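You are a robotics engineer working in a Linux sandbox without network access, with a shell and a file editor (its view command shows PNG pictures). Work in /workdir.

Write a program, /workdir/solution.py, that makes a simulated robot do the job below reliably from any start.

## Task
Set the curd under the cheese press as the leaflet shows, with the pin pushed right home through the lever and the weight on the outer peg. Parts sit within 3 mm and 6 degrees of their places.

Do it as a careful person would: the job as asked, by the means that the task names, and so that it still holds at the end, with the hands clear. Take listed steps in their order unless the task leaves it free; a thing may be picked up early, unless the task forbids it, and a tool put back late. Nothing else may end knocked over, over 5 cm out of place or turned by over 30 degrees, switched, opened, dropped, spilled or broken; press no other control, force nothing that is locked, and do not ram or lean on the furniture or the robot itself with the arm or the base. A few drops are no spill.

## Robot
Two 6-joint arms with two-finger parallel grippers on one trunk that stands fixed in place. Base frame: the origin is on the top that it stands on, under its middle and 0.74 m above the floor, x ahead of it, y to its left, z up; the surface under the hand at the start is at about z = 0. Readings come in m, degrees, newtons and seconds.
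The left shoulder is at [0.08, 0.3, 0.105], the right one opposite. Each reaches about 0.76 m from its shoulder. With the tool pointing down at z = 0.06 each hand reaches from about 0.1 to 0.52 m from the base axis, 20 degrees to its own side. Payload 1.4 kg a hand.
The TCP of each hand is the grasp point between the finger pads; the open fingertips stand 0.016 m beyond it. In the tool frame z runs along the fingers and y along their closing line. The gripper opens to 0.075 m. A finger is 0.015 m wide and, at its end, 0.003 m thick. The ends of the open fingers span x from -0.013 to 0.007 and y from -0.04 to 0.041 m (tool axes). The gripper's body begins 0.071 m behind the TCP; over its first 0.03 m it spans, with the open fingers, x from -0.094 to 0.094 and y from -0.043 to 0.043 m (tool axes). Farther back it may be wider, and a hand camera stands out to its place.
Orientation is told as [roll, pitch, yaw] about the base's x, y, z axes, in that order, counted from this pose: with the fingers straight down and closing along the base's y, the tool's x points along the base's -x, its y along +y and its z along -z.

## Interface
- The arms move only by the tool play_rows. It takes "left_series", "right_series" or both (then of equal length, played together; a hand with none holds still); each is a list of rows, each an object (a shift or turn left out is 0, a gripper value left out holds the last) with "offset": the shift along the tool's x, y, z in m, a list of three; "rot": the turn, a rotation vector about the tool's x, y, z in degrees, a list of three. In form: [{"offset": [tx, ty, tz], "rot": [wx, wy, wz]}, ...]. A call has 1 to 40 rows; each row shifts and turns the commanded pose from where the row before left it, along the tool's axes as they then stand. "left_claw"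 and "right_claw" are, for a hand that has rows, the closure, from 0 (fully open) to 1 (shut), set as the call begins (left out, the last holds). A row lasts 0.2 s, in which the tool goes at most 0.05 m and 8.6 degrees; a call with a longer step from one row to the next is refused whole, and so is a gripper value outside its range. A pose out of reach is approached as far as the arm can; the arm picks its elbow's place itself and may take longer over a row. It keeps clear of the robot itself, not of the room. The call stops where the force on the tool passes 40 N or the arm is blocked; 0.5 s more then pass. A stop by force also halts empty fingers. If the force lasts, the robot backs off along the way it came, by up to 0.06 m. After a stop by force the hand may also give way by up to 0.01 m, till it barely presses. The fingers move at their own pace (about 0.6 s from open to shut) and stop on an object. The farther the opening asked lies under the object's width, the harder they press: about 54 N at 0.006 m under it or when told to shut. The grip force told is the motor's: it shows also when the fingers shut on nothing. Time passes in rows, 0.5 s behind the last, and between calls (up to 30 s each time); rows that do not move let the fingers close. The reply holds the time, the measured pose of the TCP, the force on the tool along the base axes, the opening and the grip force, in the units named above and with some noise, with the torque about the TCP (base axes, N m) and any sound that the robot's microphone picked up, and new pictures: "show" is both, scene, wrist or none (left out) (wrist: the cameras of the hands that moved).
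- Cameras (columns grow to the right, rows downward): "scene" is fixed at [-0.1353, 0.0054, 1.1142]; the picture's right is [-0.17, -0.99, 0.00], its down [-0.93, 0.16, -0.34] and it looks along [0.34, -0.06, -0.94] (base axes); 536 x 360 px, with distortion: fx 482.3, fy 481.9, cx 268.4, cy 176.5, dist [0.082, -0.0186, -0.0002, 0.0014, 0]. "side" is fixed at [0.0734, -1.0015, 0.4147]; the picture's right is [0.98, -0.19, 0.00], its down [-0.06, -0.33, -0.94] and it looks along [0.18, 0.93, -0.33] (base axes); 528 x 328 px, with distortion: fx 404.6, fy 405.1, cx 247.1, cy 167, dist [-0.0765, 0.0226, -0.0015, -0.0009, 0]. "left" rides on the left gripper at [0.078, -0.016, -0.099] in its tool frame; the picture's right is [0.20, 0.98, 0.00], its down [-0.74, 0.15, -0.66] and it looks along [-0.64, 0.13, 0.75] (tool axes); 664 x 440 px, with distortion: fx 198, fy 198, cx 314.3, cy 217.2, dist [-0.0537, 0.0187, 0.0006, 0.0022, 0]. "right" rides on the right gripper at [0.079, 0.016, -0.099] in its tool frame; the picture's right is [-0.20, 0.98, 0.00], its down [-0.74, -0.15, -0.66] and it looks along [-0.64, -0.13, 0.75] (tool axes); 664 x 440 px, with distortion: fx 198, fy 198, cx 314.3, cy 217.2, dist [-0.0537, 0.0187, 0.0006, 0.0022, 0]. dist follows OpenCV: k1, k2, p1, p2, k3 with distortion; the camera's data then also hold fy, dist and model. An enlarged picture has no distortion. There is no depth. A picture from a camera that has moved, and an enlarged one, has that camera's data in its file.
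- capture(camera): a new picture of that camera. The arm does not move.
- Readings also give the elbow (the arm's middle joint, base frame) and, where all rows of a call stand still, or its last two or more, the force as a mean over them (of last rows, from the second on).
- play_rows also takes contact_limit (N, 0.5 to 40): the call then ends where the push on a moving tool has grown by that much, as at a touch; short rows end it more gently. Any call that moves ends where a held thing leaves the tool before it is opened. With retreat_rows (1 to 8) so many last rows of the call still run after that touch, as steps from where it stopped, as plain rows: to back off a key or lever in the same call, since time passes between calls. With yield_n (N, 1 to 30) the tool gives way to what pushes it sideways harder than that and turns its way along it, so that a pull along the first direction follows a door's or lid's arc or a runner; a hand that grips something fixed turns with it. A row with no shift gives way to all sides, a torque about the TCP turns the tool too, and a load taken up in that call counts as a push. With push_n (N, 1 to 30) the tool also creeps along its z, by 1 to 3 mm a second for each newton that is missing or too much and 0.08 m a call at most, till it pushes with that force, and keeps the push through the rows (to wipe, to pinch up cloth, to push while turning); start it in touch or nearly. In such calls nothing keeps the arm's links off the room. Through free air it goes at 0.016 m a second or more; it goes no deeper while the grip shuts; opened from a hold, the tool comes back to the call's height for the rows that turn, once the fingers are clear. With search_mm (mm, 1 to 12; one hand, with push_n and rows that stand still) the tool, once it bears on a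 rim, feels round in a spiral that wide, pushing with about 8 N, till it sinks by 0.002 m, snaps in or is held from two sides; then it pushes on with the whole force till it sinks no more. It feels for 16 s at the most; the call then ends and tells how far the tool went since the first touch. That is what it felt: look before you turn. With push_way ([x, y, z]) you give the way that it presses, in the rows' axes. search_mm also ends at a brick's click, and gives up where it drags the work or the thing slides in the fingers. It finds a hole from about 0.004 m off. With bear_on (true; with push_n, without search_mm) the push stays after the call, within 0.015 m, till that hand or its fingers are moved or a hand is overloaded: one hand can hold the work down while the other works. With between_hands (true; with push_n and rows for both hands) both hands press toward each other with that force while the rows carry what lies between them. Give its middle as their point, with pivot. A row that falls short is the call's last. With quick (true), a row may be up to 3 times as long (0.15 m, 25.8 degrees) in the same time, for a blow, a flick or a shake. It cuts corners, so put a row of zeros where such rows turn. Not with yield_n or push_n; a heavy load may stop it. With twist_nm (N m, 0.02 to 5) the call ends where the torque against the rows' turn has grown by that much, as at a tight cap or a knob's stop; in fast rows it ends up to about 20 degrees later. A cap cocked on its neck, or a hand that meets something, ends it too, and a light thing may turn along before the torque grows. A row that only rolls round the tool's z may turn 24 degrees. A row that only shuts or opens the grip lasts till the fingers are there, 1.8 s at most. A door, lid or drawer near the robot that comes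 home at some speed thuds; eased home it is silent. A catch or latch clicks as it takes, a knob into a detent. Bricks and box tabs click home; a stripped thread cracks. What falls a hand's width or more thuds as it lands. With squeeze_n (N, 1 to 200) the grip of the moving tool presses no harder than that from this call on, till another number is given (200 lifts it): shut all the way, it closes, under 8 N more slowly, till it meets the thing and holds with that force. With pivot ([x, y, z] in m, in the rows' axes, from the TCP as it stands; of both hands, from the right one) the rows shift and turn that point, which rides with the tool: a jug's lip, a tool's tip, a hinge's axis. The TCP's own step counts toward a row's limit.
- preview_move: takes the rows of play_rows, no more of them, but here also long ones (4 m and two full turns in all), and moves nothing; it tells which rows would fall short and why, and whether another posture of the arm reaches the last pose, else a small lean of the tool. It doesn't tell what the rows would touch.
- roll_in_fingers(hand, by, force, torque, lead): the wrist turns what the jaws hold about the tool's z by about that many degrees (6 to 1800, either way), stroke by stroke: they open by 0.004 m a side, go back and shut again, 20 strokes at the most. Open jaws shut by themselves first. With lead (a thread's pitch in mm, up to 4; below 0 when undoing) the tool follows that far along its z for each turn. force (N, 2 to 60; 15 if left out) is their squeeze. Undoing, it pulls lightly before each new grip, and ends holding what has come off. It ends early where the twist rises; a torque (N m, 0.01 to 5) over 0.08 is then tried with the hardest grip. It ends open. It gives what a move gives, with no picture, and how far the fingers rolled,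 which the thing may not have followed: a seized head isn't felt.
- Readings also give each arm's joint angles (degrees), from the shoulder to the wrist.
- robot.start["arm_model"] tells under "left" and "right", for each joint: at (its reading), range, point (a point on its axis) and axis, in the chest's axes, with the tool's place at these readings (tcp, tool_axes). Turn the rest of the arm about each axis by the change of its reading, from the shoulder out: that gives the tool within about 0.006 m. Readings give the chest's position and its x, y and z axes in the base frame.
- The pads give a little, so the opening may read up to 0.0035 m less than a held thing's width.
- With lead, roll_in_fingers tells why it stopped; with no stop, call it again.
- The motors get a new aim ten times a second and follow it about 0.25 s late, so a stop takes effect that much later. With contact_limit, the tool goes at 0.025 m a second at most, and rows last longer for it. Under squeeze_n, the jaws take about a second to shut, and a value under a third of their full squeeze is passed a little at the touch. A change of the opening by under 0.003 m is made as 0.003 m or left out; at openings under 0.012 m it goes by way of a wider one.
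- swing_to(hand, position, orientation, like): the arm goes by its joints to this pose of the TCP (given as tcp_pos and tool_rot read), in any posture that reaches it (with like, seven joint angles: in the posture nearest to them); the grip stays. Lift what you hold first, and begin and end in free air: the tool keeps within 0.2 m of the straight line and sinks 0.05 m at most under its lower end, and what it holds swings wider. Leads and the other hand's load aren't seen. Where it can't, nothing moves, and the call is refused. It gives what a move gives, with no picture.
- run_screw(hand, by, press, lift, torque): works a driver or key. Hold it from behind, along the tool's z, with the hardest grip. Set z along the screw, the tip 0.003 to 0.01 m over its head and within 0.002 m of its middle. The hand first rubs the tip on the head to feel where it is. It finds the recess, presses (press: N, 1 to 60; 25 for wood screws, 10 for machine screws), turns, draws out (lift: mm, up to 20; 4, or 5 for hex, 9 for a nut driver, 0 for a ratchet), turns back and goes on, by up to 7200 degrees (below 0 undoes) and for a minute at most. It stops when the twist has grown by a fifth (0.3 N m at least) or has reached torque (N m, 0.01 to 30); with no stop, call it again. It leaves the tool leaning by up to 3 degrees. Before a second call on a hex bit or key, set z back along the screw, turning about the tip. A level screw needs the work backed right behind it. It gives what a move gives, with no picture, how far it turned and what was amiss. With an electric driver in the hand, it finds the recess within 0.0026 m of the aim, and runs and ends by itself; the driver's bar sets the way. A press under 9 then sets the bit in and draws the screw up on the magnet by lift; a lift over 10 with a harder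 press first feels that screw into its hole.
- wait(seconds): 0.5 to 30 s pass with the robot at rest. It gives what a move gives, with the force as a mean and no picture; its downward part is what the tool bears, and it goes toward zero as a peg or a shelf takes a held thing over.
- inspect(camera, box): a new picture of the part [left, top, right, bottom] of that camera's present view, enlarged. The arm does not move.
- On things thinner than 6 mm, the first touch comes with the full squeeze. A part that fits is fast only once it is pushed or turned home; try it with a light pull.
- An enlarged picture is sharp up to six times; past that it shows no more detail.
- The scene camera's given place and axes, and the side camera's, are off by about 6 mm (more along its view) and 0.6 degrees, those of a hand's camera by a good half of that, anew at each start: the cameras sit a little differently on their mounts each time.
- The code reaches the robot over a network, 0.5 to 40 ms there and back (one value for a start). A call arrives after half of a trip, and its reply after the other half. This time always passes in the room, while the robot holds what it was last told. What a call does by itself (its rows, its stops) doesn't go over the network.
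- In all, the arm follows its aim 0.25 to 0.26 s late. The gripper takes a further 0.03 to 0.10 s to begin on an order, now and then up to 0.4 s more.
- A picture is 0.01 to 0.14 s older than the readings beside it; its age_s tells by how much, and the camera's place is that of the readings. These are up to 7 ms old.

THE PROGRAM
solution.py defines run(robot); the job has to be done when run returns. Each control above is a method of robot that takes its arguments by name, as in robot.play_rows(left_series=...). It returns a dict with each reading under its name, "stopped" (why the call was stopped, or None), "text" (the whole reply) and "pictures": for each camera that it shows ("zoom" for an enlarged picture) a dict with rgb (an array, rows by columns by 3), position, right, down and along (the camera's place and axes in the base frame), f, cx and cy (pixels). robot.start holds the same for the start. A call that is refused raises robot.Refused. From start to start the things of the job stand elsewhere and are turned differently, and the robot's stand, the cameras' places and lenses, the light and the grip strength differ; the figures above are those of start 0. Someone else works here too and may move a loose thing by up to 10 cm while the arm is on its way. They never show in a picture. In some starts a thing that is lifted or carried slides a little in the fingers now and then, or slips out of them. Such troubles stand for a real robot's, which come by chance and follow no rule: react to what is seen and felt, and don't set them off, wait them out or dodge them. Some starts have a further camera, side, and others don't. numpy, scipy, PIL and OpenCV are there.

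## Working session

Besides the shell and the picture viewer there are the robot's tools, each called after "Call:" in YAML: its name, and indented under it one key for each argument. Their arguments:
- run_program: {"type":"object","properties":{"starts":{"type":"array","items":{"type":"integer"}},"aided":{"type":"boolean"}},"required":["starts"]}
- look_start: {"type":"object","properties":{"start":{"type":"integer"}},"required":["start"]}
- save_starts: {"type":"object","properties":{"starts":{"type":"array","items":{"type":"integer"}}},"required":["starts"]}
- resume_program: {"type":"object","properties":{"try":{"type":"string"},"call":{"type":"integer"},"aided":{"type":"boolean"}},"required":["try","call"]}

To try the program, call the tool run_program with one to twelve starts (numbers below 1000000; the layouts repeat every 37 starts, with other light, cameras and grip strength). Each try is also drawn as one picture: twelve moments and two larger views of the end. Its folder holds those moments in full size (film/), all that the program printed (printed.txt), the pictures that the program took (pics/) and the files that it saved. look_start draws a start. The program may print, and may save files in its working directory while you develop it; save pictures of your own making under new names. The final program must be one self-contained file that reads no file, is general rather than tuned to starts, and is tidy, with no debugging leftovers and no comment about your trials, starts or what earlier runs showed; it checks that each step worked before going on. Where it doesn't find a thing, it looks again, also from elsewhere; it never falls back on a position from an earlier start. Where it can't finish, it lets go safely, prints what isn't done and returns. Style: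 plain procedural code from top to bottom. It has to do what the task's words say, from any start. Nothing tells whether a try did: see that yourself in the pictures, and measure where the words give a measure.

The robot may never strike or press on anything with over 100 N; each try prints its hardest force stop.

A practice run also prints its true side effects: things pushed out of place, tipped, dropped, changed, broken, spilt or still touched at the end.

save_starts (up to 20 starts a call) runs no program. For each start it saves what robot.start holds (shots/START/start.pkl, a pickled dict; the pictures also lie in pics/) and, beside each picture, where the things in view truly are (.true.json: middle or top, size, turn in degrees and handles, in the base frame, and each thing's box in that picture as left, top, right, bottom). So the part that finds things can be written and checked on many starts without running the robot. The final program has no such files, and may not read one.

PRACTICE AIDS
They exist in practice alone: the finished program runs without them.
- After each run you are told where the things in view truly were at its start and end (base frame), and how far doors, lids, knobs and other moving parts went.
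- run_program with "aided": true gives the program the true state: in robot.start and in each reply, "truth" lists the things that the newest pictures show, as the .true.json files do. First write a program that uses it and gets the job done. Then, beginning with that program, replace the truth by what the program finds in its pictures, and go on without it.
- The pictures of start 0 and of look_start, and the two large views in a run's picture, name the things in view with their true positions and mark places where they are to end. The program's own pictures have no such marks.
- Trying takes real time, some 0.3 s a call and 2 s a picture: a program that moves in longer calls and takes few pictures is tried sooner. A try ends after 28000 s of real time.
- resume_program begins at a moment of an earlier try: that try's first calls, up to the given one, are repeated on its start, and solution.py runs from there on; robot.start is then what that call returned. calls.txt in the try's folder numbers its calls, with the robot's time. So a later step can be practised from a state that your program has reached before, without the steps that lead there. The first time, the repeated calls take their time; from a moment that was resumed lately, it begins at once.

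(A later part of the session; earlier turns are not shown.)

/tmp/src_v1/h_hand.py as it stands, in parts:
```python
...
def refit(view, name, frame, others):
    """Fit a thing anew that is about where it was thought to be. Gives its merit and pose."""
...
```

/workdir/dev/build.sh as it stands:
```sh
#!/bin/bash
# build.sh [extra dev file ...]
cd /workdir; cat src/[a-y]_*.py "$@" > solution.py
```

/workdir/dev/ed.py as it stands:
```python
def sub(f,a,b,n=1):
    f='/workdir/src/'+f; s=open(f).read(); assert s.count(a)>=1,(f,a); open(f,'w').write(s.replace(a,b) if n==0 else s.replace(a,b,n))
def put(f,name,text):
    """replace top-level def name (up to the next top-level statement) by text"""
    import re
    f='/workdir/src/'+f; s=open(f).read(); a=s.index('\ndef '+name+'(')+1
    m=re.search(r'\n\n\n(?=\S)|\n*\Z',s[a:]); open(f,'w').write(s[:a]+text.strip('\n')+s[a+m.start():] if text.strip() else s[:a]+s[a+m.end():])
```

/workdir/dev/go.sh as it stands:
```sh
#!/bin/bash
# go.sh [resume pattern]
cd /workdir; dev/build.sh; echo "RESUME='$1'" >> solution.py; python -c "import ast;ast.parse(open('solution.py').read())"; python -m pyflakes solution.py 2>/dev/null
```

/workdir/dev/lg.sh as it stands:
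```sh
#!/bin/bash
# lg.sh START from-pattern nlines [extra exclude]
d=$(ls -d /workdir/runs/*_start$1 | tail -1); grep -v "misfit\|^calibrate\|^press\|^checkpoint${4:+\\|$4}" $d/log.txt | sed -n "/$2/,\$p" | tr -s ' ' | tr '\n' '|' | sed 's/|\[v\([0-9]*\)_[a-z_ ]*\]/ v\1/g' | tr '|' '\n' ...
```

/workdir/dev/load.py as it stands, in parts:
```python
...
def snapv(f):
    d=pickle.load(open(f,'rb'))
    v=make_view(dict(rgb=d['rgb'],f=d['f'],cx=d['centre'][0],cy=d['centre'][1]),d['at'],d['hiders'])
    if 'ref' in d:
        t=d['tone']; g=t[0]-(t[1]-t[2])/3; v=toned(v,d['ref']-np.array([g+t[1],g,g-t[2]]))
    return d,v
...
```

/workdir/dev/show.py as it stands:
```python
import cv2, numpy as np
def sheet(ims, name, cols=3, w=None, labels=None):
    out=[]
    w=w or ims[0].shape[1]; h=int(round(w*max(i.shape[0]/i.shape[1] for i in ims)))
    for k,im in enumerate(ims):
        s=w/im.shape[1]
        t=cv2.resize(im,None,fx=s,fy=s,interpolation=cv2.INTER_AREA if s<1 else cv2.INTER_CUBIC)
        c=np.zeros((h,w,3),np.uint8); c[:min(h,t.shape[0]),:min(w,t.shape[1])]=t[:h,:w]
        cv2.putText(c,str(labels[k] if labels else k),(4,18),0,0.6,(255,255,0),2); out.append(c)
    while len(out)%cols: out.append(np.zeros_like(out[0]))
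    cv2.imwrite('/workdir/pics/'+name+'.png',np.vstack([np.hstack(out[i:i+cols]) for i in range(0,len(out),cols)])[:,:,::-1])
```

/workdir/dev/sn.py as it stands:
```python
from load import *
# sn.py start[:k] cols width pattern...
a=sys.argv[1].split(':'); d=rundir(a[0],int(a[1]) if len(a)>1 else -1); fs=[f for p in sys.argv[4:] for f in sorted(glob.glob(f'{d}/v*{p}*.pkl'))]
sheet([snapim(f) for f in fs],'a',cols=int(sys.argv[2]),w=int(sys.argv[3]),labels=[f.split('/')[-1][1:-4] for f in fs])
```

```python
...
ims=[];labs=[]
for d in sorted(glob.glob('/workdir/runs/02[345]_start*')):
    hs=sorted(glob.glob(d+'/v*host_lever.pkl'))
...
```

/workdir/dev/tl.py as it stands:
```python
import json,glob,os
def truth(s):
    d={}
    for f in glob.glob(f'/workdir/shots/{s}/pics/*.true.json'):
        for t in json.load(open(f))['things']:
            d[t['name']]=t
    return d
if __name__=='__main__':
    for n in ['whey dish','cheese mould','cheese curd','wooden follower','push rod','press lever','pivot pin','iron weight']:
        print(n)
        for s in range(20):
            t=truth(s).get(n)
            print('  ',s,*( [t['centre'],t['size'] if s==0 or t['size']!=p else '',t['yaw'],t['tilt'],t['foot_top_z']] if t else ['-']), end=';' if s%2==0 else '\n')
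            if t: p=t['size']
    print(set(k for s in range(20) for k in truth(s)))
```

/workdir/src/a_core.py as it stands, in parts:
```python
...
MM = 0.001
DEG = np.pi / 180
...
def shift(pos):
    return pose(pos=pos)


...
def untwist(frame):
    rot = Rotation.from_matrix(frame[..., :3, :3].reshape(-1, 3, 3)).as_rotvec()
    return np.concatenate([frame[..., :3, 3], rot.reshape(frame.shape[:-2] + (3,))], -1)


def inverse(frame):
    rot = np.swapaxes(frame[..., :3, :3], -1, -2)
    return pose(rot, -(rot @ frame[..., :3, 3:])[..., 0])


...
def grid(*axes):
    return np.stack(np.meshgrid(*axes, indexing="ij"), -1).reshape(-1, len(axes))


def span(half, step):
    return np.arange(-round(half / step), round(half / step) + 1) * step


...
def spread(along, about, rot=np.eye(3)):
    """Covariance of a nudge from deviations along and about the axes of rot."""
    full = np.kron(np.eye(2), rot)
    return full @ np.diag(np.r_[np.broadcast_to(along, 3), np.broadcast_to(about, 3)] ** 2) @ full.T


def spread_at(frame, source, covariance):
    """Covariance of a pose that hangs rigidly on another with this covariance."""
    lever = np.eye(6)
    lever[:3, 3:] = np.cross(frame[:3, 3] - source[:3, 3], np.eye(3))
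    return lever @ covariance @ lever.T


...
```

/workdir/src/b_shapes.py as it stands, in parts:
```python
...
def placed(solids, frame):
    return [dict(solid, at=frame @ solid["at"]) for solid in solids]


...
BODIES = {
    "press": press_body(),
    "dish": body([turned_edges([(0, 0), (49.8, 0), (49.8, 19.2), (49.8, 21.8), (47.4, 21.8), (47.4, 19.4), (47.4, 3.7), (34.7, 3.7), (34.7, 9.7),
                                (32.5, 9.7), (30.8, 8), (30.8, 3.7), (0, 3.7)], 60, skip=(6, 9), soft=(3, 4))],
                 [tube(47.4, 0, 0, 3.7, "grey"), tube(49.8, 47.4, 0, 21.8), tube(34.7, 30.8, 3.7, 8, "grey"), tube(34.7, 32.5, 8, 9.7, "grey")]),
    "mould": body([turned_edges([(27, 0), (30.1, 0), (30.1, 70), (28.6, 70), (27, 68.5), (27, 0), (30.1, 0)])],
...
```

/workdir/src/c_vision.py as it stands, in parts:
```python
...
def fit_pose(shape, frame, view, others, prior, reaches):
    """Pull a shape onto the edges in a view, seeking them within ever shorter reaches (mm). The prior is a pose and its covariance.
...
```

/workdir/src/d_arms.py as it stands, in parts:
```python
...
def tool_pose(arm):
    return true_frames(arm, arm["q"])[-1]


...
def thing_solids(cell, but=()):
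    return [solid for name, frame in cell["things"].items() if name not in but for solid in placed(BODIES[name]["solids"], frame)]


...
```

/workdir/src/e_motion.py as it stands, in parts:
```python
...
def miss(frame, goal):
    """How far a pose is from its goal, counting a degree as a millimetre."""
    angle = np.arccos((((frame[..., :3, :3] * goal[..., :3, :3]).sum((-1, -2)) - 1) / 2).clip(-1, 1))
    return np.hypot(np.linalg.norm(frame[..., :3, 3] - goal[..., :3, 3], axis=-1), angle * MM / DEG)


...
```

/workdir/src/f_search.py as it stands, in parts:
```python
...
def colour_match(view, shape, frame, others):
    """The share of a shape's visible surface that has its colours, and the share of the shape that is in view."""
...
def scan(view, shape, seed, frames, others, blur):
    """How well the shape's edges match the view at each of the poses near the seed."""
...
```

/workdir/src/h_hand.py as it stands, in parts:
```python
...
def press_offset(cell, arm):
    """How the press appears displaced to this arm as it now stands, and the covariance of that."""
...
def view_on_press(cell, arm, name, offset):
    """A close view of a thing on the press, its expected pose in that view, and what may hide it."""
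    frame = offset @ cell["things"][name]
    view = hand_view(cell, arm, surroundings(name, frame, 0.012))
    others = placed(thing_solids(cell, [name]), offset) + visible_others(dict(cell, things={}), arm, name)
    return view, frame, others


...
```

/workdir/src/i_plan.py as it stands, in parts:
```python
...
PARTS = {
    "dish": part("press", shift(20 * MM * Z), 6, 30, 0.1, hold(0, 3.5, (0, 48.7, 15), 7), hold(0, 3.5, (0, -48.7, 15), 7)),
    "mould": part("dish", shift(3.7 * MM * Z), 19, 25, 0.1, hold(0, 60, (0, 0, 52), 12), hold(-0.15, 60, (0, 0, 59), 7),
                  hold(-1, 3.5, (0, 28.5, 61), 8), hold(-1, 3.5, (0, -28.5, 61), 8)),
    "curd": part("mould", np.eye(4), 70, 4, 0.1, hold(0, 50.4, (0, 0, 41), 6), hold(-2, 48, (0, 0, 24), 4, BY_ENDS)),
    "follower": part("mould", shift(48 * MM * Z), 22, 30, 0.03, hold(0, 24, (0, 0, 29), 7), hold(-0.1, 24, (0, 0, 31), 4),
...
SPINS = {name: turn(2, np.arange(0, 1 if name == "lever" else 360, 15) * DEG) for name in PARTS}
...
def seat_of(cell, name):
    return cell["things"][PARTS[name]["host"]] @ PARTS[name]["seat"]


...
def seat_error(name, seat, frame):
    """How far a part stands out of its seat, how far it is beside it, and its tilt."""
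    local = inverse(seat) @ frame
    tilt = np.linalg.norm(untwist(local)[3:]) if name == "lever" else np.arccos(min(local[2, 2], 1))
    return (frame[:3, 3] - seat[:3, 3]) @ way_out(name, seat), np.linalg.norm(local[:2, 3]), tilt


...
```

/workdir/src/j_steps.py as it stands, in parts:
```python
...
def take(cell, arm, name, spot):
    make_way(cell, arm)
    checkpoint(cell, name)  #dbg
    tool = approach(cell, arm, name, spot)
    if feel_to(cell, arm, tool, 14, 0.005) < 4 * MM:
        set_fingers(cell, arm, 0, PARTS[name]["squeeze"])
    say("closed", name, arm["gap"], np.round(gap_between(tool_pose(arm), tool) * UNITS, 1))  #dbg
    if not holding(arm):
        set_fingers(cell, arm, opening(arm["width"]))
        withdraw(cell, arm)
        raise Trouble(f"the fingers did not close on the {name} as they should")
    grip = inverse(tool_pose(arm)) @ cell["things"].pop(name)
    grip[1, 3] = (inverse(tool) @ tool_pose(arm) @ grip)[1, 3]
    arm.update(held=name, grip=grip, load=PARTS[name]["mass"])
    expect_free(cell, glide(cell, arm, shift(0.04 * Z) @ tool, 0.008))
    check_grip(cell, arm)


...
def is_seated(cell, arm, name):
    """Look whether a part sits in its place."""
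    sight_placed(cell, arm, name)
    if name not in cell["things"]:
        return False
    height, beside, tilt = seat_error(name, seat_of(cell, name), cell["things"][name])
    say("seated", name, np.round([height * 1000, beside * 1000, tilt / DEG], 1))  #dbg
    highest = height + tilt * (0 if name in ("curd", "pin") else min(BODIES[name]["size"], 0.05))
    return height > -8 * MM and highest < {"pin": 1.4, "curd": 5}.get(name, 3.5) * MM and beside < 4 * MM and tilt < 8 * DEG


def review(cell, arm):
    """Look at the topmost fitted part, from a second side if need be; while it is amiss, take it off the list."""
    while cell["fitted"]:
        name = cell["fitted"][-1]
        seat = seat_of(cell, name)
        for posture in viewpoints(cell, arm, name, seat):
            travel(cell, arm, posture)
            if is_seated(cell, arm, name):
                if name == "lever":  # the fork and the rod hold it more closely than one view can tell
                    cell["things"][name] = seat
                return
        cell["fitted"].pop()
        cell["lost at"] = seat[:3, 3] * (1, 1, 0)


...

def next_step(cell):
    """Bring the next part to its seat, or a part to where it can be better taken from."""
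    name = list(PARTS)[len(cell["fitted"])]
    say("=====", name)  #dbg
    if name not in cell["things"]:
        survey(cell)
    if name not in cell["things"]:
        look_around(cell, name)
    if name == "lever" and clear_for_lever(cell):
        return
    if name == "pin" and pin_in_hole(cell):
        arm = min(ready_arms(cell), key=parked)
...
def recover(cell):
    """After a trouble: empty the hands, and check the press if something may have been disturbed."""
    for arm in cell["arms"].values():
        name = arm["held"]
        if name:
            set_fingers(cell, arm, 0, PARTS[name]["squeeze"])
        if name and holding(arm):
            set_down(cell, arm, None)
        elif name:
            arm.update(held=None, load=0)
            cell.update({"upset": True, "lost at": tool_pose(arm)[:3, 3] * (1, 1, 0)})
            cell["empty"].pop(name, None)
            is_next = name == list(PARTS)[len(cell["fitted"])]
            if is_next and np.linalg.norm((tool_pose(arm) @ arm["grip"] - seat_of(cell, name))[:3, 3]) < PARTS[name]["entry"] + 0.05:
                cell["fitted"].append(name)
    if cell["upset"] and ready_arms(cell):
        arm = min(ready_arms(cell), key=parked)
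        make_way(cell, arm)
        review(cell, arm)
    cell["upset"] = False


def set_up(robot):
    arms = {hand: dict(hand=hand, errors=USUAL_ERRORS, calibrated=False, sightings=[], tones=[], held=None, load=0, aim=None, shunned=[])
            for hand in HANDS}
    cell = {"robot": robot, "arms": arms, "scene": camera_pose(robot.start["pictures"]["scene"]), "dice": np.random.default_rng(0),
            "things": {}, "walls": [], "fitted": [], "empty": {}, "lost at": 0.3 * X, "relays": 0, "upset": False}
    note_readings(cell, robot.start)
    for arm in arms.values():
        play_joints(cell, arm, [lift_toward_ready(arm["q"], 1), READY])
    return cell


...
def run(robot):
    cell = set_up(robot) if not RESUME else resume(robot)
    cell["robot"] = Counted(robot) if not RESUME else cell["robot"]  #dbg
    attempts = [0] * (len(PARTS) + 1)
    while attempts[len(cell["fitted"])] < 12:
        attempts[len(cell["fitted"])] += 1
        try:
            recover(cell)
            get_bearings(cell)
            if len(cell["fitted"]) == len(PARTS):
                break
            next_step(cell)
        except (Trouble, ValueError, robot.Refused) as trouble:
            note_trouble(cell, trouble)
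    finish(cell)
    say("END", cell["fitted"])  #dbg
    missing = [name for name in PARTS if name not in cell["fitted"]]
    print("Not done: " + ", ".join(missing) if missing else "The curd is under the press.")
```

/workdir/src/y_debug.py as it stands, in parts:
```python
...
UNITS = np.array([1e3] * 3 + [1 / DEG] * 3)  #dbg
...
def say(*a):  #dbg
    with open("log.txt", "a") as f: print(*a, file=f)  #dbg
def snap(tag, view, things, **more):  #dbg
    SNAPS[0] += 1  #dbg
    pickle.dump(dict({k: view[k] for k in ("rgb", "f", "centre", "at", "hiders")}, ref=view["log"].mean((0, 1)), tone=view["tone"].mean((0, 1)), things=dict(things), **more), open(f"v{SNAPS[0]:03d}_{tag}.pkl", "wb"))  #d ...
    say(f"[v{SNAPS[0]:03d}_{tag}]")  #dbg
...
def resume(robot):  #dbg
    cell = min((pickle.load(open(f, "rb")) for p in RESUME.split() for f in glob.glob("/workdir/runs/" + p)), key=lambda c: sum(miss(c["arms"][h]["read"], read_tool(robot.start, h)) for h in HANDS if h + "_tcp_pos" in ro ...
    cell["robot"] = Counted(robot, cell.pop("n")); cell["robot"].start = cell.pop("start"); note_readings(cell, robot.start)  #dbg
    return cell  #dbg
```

```bash
cd /workdir/dev; cat > t_seat.py <<'E'
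from load import *
import sys
rows={'curd':[],'mould':[]}
for d in sorted(glob.glob('/workdir/runs/02[345]_start*')+glob.glob('/workdir/runs/032_start*')):
    for f in sorted(glob.glob(d+'/v*on_curd.pkl'))+sorted(glob.glob(d+'/v*on_mould.pkl'))[:1]:
        D,v=snapv(f)
        if D['name']=='curd': frame=D['guess']; offset=frame@inverse(D['things']['mould']); others=placed(thing_solids(D,['curd']),offset)
        else:
            frame=D['things']['mould']; offset=D['guess']@inverse(D['things']['dish']@PARTS['mould']['seat']); others=placed(thing_solids(D,['curd','mould']),offset)+placed(BODIES['mould']['solids'],frame)
        r=[]
        for k in range(3):
            if k==0: found,_,share=fit_pose(BODIES['curd'],frame,v,others,(frame,spread_at(frame,frame@shift(24*MM*Z),spread((4*MM,4*MM,3*MM),3*DEG))),(4,3,2,1.5,1,0.7))
            if k==1: found,_,share=fit_pose(BODIES['curd'],frame,v,others,(frame,spread((2*MM,2*MM,2*MM),1.5*DEG)),(4,3,2,1.5,1,0.7))
            if k==2:
                fr=shift(grid(span(0.002,0.001),span(0.002,0.001),[0]))@frame
                fits=[fit_pose(BODIES['curd'],s,v,others,(s,spread((MM,MM,MM),1*DEG)),(2,1.5,1,0.7)) for s in fr[np.argsort(-scan(v,BODIES['curd'],frame,fr,others,0.5*MM))[:3]]]
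                found,_,share=max(fits,key=lambda f:f[2])
            r+=[share,*(np.array(seat_error('curd',frame,found))*(1000,1000,1/DEG))]
        rows[D['name']].append(r)
for n,r in rows.items():
    r=np.array(r); print(n)
    for q in (0,5,25,50,75,95,100): print(q,np.percentile(r,q,axis=0))
E
python t_seat.py; python sn.py 37 2 800 on_curd
```

```text
curd
0 [ 0.35 -1.77  0.22  0.09  0.32 -0.48  0.04  0.03  0.47 -0.24  0.29  0.06]
5 [ 0.46 -1.39  0.39  0.14  0.42 -0.4   0.4   0.07  0.71 -0.14  0.37  0.1 ]
25 [0.69 0.17 0.96 0.27 0.56 0.11 0.71 0.19 0.85 0.1  0.99 0.17]
50 [0.87 0.44 1.75 0.52 0.85 0.29 1.16 0.43 0.89 0.21 2.04 0.26]
75 [0.92 0.69 2.08 0.87 0.92 0.53 1.6  0.66 0.93 0.31 2.61 0.36]
95 [0.97 1.61 2.97 2.2  0.97 0.89 2.17 1.01 0.98 0.44 2.88 0.56]
100 [0.99 2.57 3.04 2.48 0.99 2.11 2.31 1.11 0.99 0.54 3.24 0.63]
mould
0 [ 0.   -1.48  0.    0.    0.   -0.95  0.    0.    0.   -0.35  0.96  0.  ]
5 [ 0.   -1.35  0.    0.    0.   -0.81  0.    0.    0.   -0.3   1.74  0.  ]
25 [ 0.   -1.08  0.61  0.06  0.05 -0.56  0.15  0.01  0.05 -0.13  2.27  0.01]
50 [ 0.05 -0.66  0.86  0.13  0.1  -0.33  0.25  0.02  0.1  -0.03  2.34  0.01]
75 [ 0.18 -0.24  1.08  0.23  0.15 -0.06  0.37  0.03  0.2   0.04  2.83  0.02]
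95 [0.27 0.03 1.44 0.29 0.25 0.18 0.42 0.04 0.3  0.12 2.91 0.03]
100 [0.3  0.45 1.52 0.3  0.25 0.4  0.45 0.04 0.4  0.19 2.98 0.07]
```

View /workdir/pics/a.png

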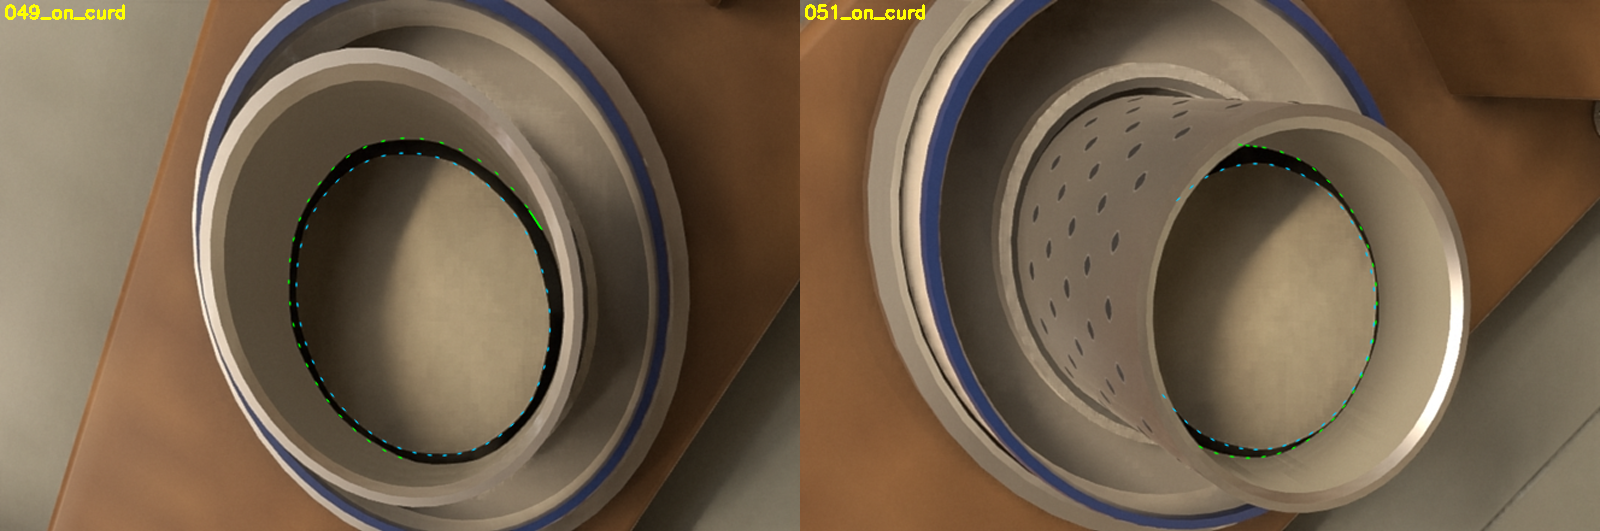

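```bash
cd /workdir/dev; python - <<'E'
from ed import *
put('h_hand.py','sight_placed','''
def fit_in_mould(view, seat, others):
    """Fit the curd within the little play that the mould leaves it. Gives its pose and the share of its edges found."""
    shape, frames = BODIES["curd"], shift(grid(span(2 * MM, MM), span(2 * MM, MM), [0])) @ seat
    starts = frames[np.argsort(-scan(view, shape, seat, frames, others, 0.5 * MM))[:3]]
    fits = [fit_pose(shape, start, view, others, (start, spread(MM, DEG)), (2, 1.5, 1, 0.7)) for start in starts]
    return max(fits, key=lambda fit: fit[2])[::2]


def sight_placed(cell, arm, name):
    """Update the pose of a part that should be in its seat, or forget it if it does not show there."""
    offset, _ = press_offset(cell, arm)
    cell["things"][name] = seat_of(cell, name)
    view, frame, others = view_on_press(cell, arm, name, offset)
    if name == "curd":
        found, share = fit_in_mould(view, frame, others)
        shows = share > 0.5
    else:
        _, found, share = refit(view, name, frame, others)
        shows = share > 0.4 and colour_match(view, BODIES[name], found, others)[0] > 0.25
    say("placed", name, shows, np.round(share, 2), np.round(untwist(inverse(frame) @ found) * UNITS, 1))  #dbg
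    snap("on_" + name, view, dict(cell["things"], **{name: found}), name=name, guess=frame)  #dbg
    cell["things"][name] = inverse(offset) @ found
    if not shows:
        del cell["things"][name]
''')
sub('j_steps.py','''        cell["fitted"].pop()
''','''        cell["doubted"] = cell["fitted"].pop()
''')
sub('j_steps.py','''    arm.update(held=name, grip=grip, load=PARTS[name]["mass"])
''','''    arm.update(held=name, grip=grip, load=PARTS[name]["mass"])
    cell["doubted"] = None
''')
sub('j_steps.py','''            is_next = name == list(PARTS)[len(cell["fitted"])]
            if is_next and np.linalg.norm((tool_pose(arm) @ arm["grip"] - seat_of(cell, name))[:3, 3]) < PARTS[name]["entry"] + 0.05:
                cell["fitted"].append(name)
''','''            if name == next_part(cell) and miss(tool_pose(arm) @ arm["grip"] @ SPINS[name], seat_of(cell, name)).min() < 0.15:
                cell["doubted"] = name
    if cell["doubted"] and cell["doubted"] == next_part(cell) and cell["doubted"] not in cell["things"]:
        cell["fitted"].append(cell["doubted"])
        cell["upset"] = True
''')
sub('j_steps.py','''    """After a trouble: empty the hands, and check the press if something may have been disturbed."""''','''    """After a trouble: empty the hands, and check the press if it may have been disturbed or a lost part may be in its seat."""''')
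sub('j_steps.py','''def next_step(cell):
    """Bring the next part to its seat, or a part to where it can be better taken from."""
    name = list(PARTS)[len(cell["fitted"])]
''','''def next_part(cell):
    return next((name for name in PARTS if name not in cell["fitted"]), None)


def next_step(cell):
    """Bring the next part to its seat, or a part to where it can be better taken from."""
    name = next_part(cell)
''')
sub('j_steps.py','''            if len(cell["fitted"]) == len(PARTS):
''','''            if next_part(cell) is None:
''')
sub('j_steps.py','"relays": 0, "upset": False}','"doubted": None, "relays": 0, "upset": False}')
sub('j_steps.py','''{"pin": 1.4, "curd": 5}.get(name, 3.5) * MM''','''(1.4 if name == "pin" else 3.5) * MM''')
sub('y_debug.py','''    return cell  #dbg''','''    cell.setdefault("doubted", None); return cell  #dbg''')
E
cd ..; for s in 39 44 50 51; do echo "=== $s"; grep -v "misfit\|^calibrate\|^press\|^checkpoint\|^\[v\|out of reach" runs/032_start$s/log.txt | tr -s ' ' | grep -B4 -A10 "^TROUBLE" | grep -v "^TEXT\|^settle" | cut -c1-130; done
```

```text
=== 39
closed mould 0.0597 [ 0.5 -0.2 0.7 -0.3 -0. 0.3]
grip mould 0.99 0.99 [ 0.1 0. -0.2 -0. 0.1 0. ] 0.0597
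plan left 2.46 0 [-75. 38. 78. 64. -37. 91.] vetoes 0
TROUBLE stopped in row 9 (left hand): the held thing left the tool; the commanded pose is now the measured one 
placed dish [0.63 0.81 0.95] [ 0.3 -0.2 -0.1 0.4 -0.2 0. ]
seated dish [-0.1 0.3 0.4]
===== mould
survey {'leaflet': 0.91, 'cheeses': 0.82, 'dish': 0.93, 'curd': 0.92, 'lever': 0.77, 'follower': 0.85, 'pin': 0.84, 'slate': 0.87,
choose mould [4.59 -inf] 6.09 left None
plan left 4.59 48 [ -8. 32. 93. 46. 32. -104.] vetoes 0
look mould 0.66 [-0.1 -0.9 0.1 0.2 0. 1.1] [471.6 86.7 30.1]
plan left 4.43 48 [ -9. 31. 95. 45. 32. -106.] vetoes 0
look mould 0.71 [-0.9 -0.1 0.7 -0.2 -0. -1.1] [471.4 86.6 30.7]
=== 44
closed weight 0.0436 [ 0. -0.8 0.4 -0.2 -0.1 0. ]
grip weight 0.6 1.0 [ 1.4 0.3 2.3 -0.1 -0.5 0. ] 0.0432
plan right 2.92 0 [ 20. -20. 107. 62. -4. -6.] vetoes 0
TROUBLE stopped in row 6 (right hand): the held thing left the tool; the commanded pose is now the measured one 
placed pin [0.74 0.98 0.98] [-0.5 1.6 -0.5 2.2 0.2 -0. ]
seated pin [0.5 1.7 2.2]
===== weight
survey {'leaflet': 0.53, 'cheeses': 0.75, 'dish': 0.9, 'curd': 0.88, 'lever': 0.71, 'follower': 0.84, 'pin': 0.73, 'slate': 0.94, 
choose weight [-inf 5.72] 7.22 right None
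plan right 5.72 15 [-39. -14. 142. 21. -3. -5.] vetoes 0
look weight 0.95 [-1.7 -1.3 0.4 -0.3 0.1 0. ] [ 278.5 -466.7 22.7]
plan right 5.66 15 [-39. -14. 142. 21. -4. -5.] vetoes 0
look weight 0.89 [ 0.7 1.1 -0.1 -0.2 0.2 0. ] [ 279.3 -465.6 22.6]
=== 50
closed mould 0.059 [-0.7 0. -0.5 -0. 0. -0.1]
grip mould 0.92 0.92 [ 0. -0.2 -0.7 0.3 -0.1 0.1] 0.059
plan left 2.72 0 [-67. 22. 93. 63. -21. 81.] vetoes 0
TROUBLE stopped in row 18 (left hand): the held thing left the tool; the commanded pose is now the measured one 
placed dish [0.63 0.8 0.94] [-0.4 0.9 0.2 0.1 0.2 -0. ]
seated dish [0.2 1. 0.2]
===== mould
survey {'leaflet': 0.48, 'cheeses': 0.7, 'dish': 0.92, 'curd': 0.91, 'lever': 0.78, 'follower': 0.88, 'pin': 0.83, 'slate': 0.84, 
choose mould [-inf -inf] 3.18 left [182. 126. 30. 77. 64. -77.]
plan left 5.6 6 [-15. 26. 96. 27. -9. -17.] vetoes 0
look mould 0.66 [-0.9 -0.3 -0.5 0. -1. -0.3] [501.4 199.8 29.5]
plan left 5.55 6 [-15. 25. 97. 25. -9. -17.] vetoes 0
look mould 0.68 [-0.3 0.1 0.2 -0. 0.3 0.1] [501.2 200. 29.5]
=== 51
feel [-0.6 0.3 -0.5 1.4 1.3 2.3] [-1.1 1.7 1.6] None
closed follower 0.023 [ 0.2 1. -1. 1.9 1.2 2.4]
grip follower 0.95 0.95 [1. 1.3 0.7 0.3 0.3 0.3] 0.023
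plan left 2.66 0 [-76. 14. 104. 57. -41. 93.] vetoes 0
TROUBLE the left arm does not get where it should 
plan left -0.6 147 [-98. 38. 86. 57. -41. 83.] vetoes 2
grip follower 0.95 0.95 [-0.1 0. 0.2 0.2 -0. 0.1] 0.023
feel [-0.2 0.3 -2.7 -0.4 0.8 0.6] [0.7 0.3 2.8] None
feel [-2.1 -0.3 -2. -0.2 0.8 -0. ] [0.7 5.6 4.1] None
===== follower
choose follower [5.53 5.88] 8.38 right None
plan right 5.88 9 [ 58. -17. 139. 44. 9. 29.] vetoes 0
look follower 0.95 [-0.9 -0.3 -0.3 -0.4 0.8 -0. ] [ 169.3 -113.3 19.4]
plan right 5.87 9 [ 58. -17. 139. 44. 8. 29.] vetoes 0
```

```bash
cd /workdir; dev/lg.sh 51 "===== follower" 30 | cut -c1-220; grep -n "TEXT" runs/032_start51/log.txt | cut -c1-330 | head -12
```

```text
===== follower
choose follower [4.31 3.21] 5.81 left None
plan left 0.32 34 [ -69. 60. 48. 50. 36. -121.] vetoes 1
look follower 0.91 [-0.7 -1.6 1.8 -0.1 0.2 -0. ] [ 156.3 -296.6 20. ] v049
plan left 0.17 34 [ -69. 60. 47. 50. 36. -121.] vetoes 0
settle [-0.5 -0.89 0.71 0.05 -0.16 0.16] 1
look follower 0.91 [-0.3 0. 0.3 -0.2 0.2 0. ] [ 156. -296.5 20.3] v050
plan left 0.22 34 [ -69. 60. 47. 50. 36. -121.] vetoes 0
settle [-0.17 0.41 -0.35 -0.09 -0.15 0.3 ] 4
feel [-0.4 -2.3 0.5 1. 1.1 2.1] [ 2.5 -3.9 0. ] None
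feel [-0.6 0.3 -0.5 1.4 1.3 2.3] [-1.1 1.7 1.6] None
closed follower 0.023 [ 0.2 1. -1. 1.9 1.2 2.4] v051
grip follower 0.95 0.95 [1. 1.3 0.7 0.3 0.3 0.3] 0.023
plan left 2.66 0 [-76. 14. 104. 57. -41. 93.] vetoes 0
TEXT 202 play_rows ['left hand out of reach, approached as far as the arm can: row 2 (row 2: the arm would meet the other arm; short by 0.005 m and 4.
TEXT 203 play_rows ['left hand out of reach, approached as far as the arm can: row 1 (row 1: the arm would meet the other arm; short by 0.004 m and 6.
TEXT 204 play_rows ['left hand out of reach, approached as far as the arm can: row 2 (row 2: the arm would meet the other arm; short by 0.006 m and 4.
TEXT 205 play_rows ['left hand out of reach, approached as far as the arm can: row 1 (row 1: the arm would meet the other arm; short by 0.003 m and 6.
TEXT 206 play_rows ['left hand out of reach, approached as far as the arm can: row 2 (row 2: the arm would meet the other arm; short by 0.005 m and 4.
TEXT 207 play_rows ['left hand out of reach, approached as far as the arm can: row 1 (row 1: the arm would meet the other arm; short by 0.004 m and 6.
TROUBLE the left arm does not get where it should 
plan left -0.6 147 [-98. 38. 86. 57. -41. 83.] vetoes 2
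TEXT 213 play_rows ['left hand out of reach, approached as far as the arm can: row 1 (row 1: the arm would meet the other arm; short by 0.004 m and 2.
TEXT 214 play_rows ["left hand out of reach, approached as far as the arm can: row 2 (row 2: the arm can't take that pose from this posture; short by 
TEXT 215 play_rows ['left hand out of reach, approached as far as the arm can: row 4 (row 4: the arm would meet the other arm; short by 0.006 m and 6.
TEXT 216 play_rows ["left hand out of reach, approached as far as the arm can: row 2 (row 2: the arm can't take that pose from this posture; short by 
grip follower 0.95 0.95 [-0.1 0. 0.2 0.2 -0. 0.1] 0.023
settle [-0.52 -0.57 -0.39 0.16 -0.13 0.33] 1
feel [-0.2 0.3 -2.7 -0.4 0.8 0.6] [0.7 0.3 2.8] None
feel [-2.1 -0.3 -2. -0.2 0.8 -0. ] [0.7 5.6 4.1] None
1:TEXT 4 play_rows ["left hand out of reach, approached as far as the arm can: row 7 (row 7: the arm can't take that pose from this posture; short by 0.024 m and 4.0 degrees)"]
5:TEXT 20 play_rows ["right hand out of reach, approached as far as the arm can: row 8 (row 8: the arm can't take that pose from this posture; short by 0.019 m and 3.0 degrees)"]
6:TEXT 21 play_rows ["right hand out of reach, approached as far as the arm can: row 1 (row 1: the arm can't take that pose from this posture; short by 0.017 m and 3.0 degrees)"]
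35:TEXT 43 play_rows ["left hand out of reach, approached as far as the arm can: row 8 (row 8: the arm can't take that pose from this posture; short by 0.023 m and 3.0 degrees)"]
100:TEXT 102 play_rows ["left hand out of reach, approached as far as the arm can: row 7 (row 7: the arm can't take that pose from this posture; short by 0.021 m and 3.0 degrees)"]
189:TEXT 202 play_rows ['left hand out of reach, approached as far as the arm can: row 2 (row 2: the arm would meet the other arm; short by 0.005 m and 4.0 degrees)']
190:TEXT 203 play_rows ['left hand out of reach, approached as far as the arm can: row 1 (row 1: the arm would meet the other arm; short by 0.004 m and 6.0 degrees)']
191:TEXT 204 play_rows ['left hand out of reach, approached as far as the arm can: row 2 (row 2: the arm would meet the other arm; short by 0.006 m and 4.0 degrees)']
192:TEXT 205 play_rows ['left hand out of reach, approached as far as the arm can: row 1 (row 1: the arm would meet the other arm; short by 0.003 m and 6.0 degrees)']
193:TEXT 206 play_rows ['left hand out of reach, approached as far as the arm can: row 2 (row 2: the arm would meet the other arm; short by 0.005 m and 4.0 degrees)']
194:TEXT 207 play_rows ['left hand out of reach, approached as far as the arm can: row 1 (row 1: the arm would meet the other arm; short by 0.004 m and 6.0 degrees)']
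197:TEXT 213 play_rows ['left hand out of reach, approached as far as the arm can: row 1 (row 1: the arm would meet the other arm; short by 0.004 m and 2.0 degrees)']
```

```bash
cd /workdir; dev/go.sh
```

```text
(no output)
```

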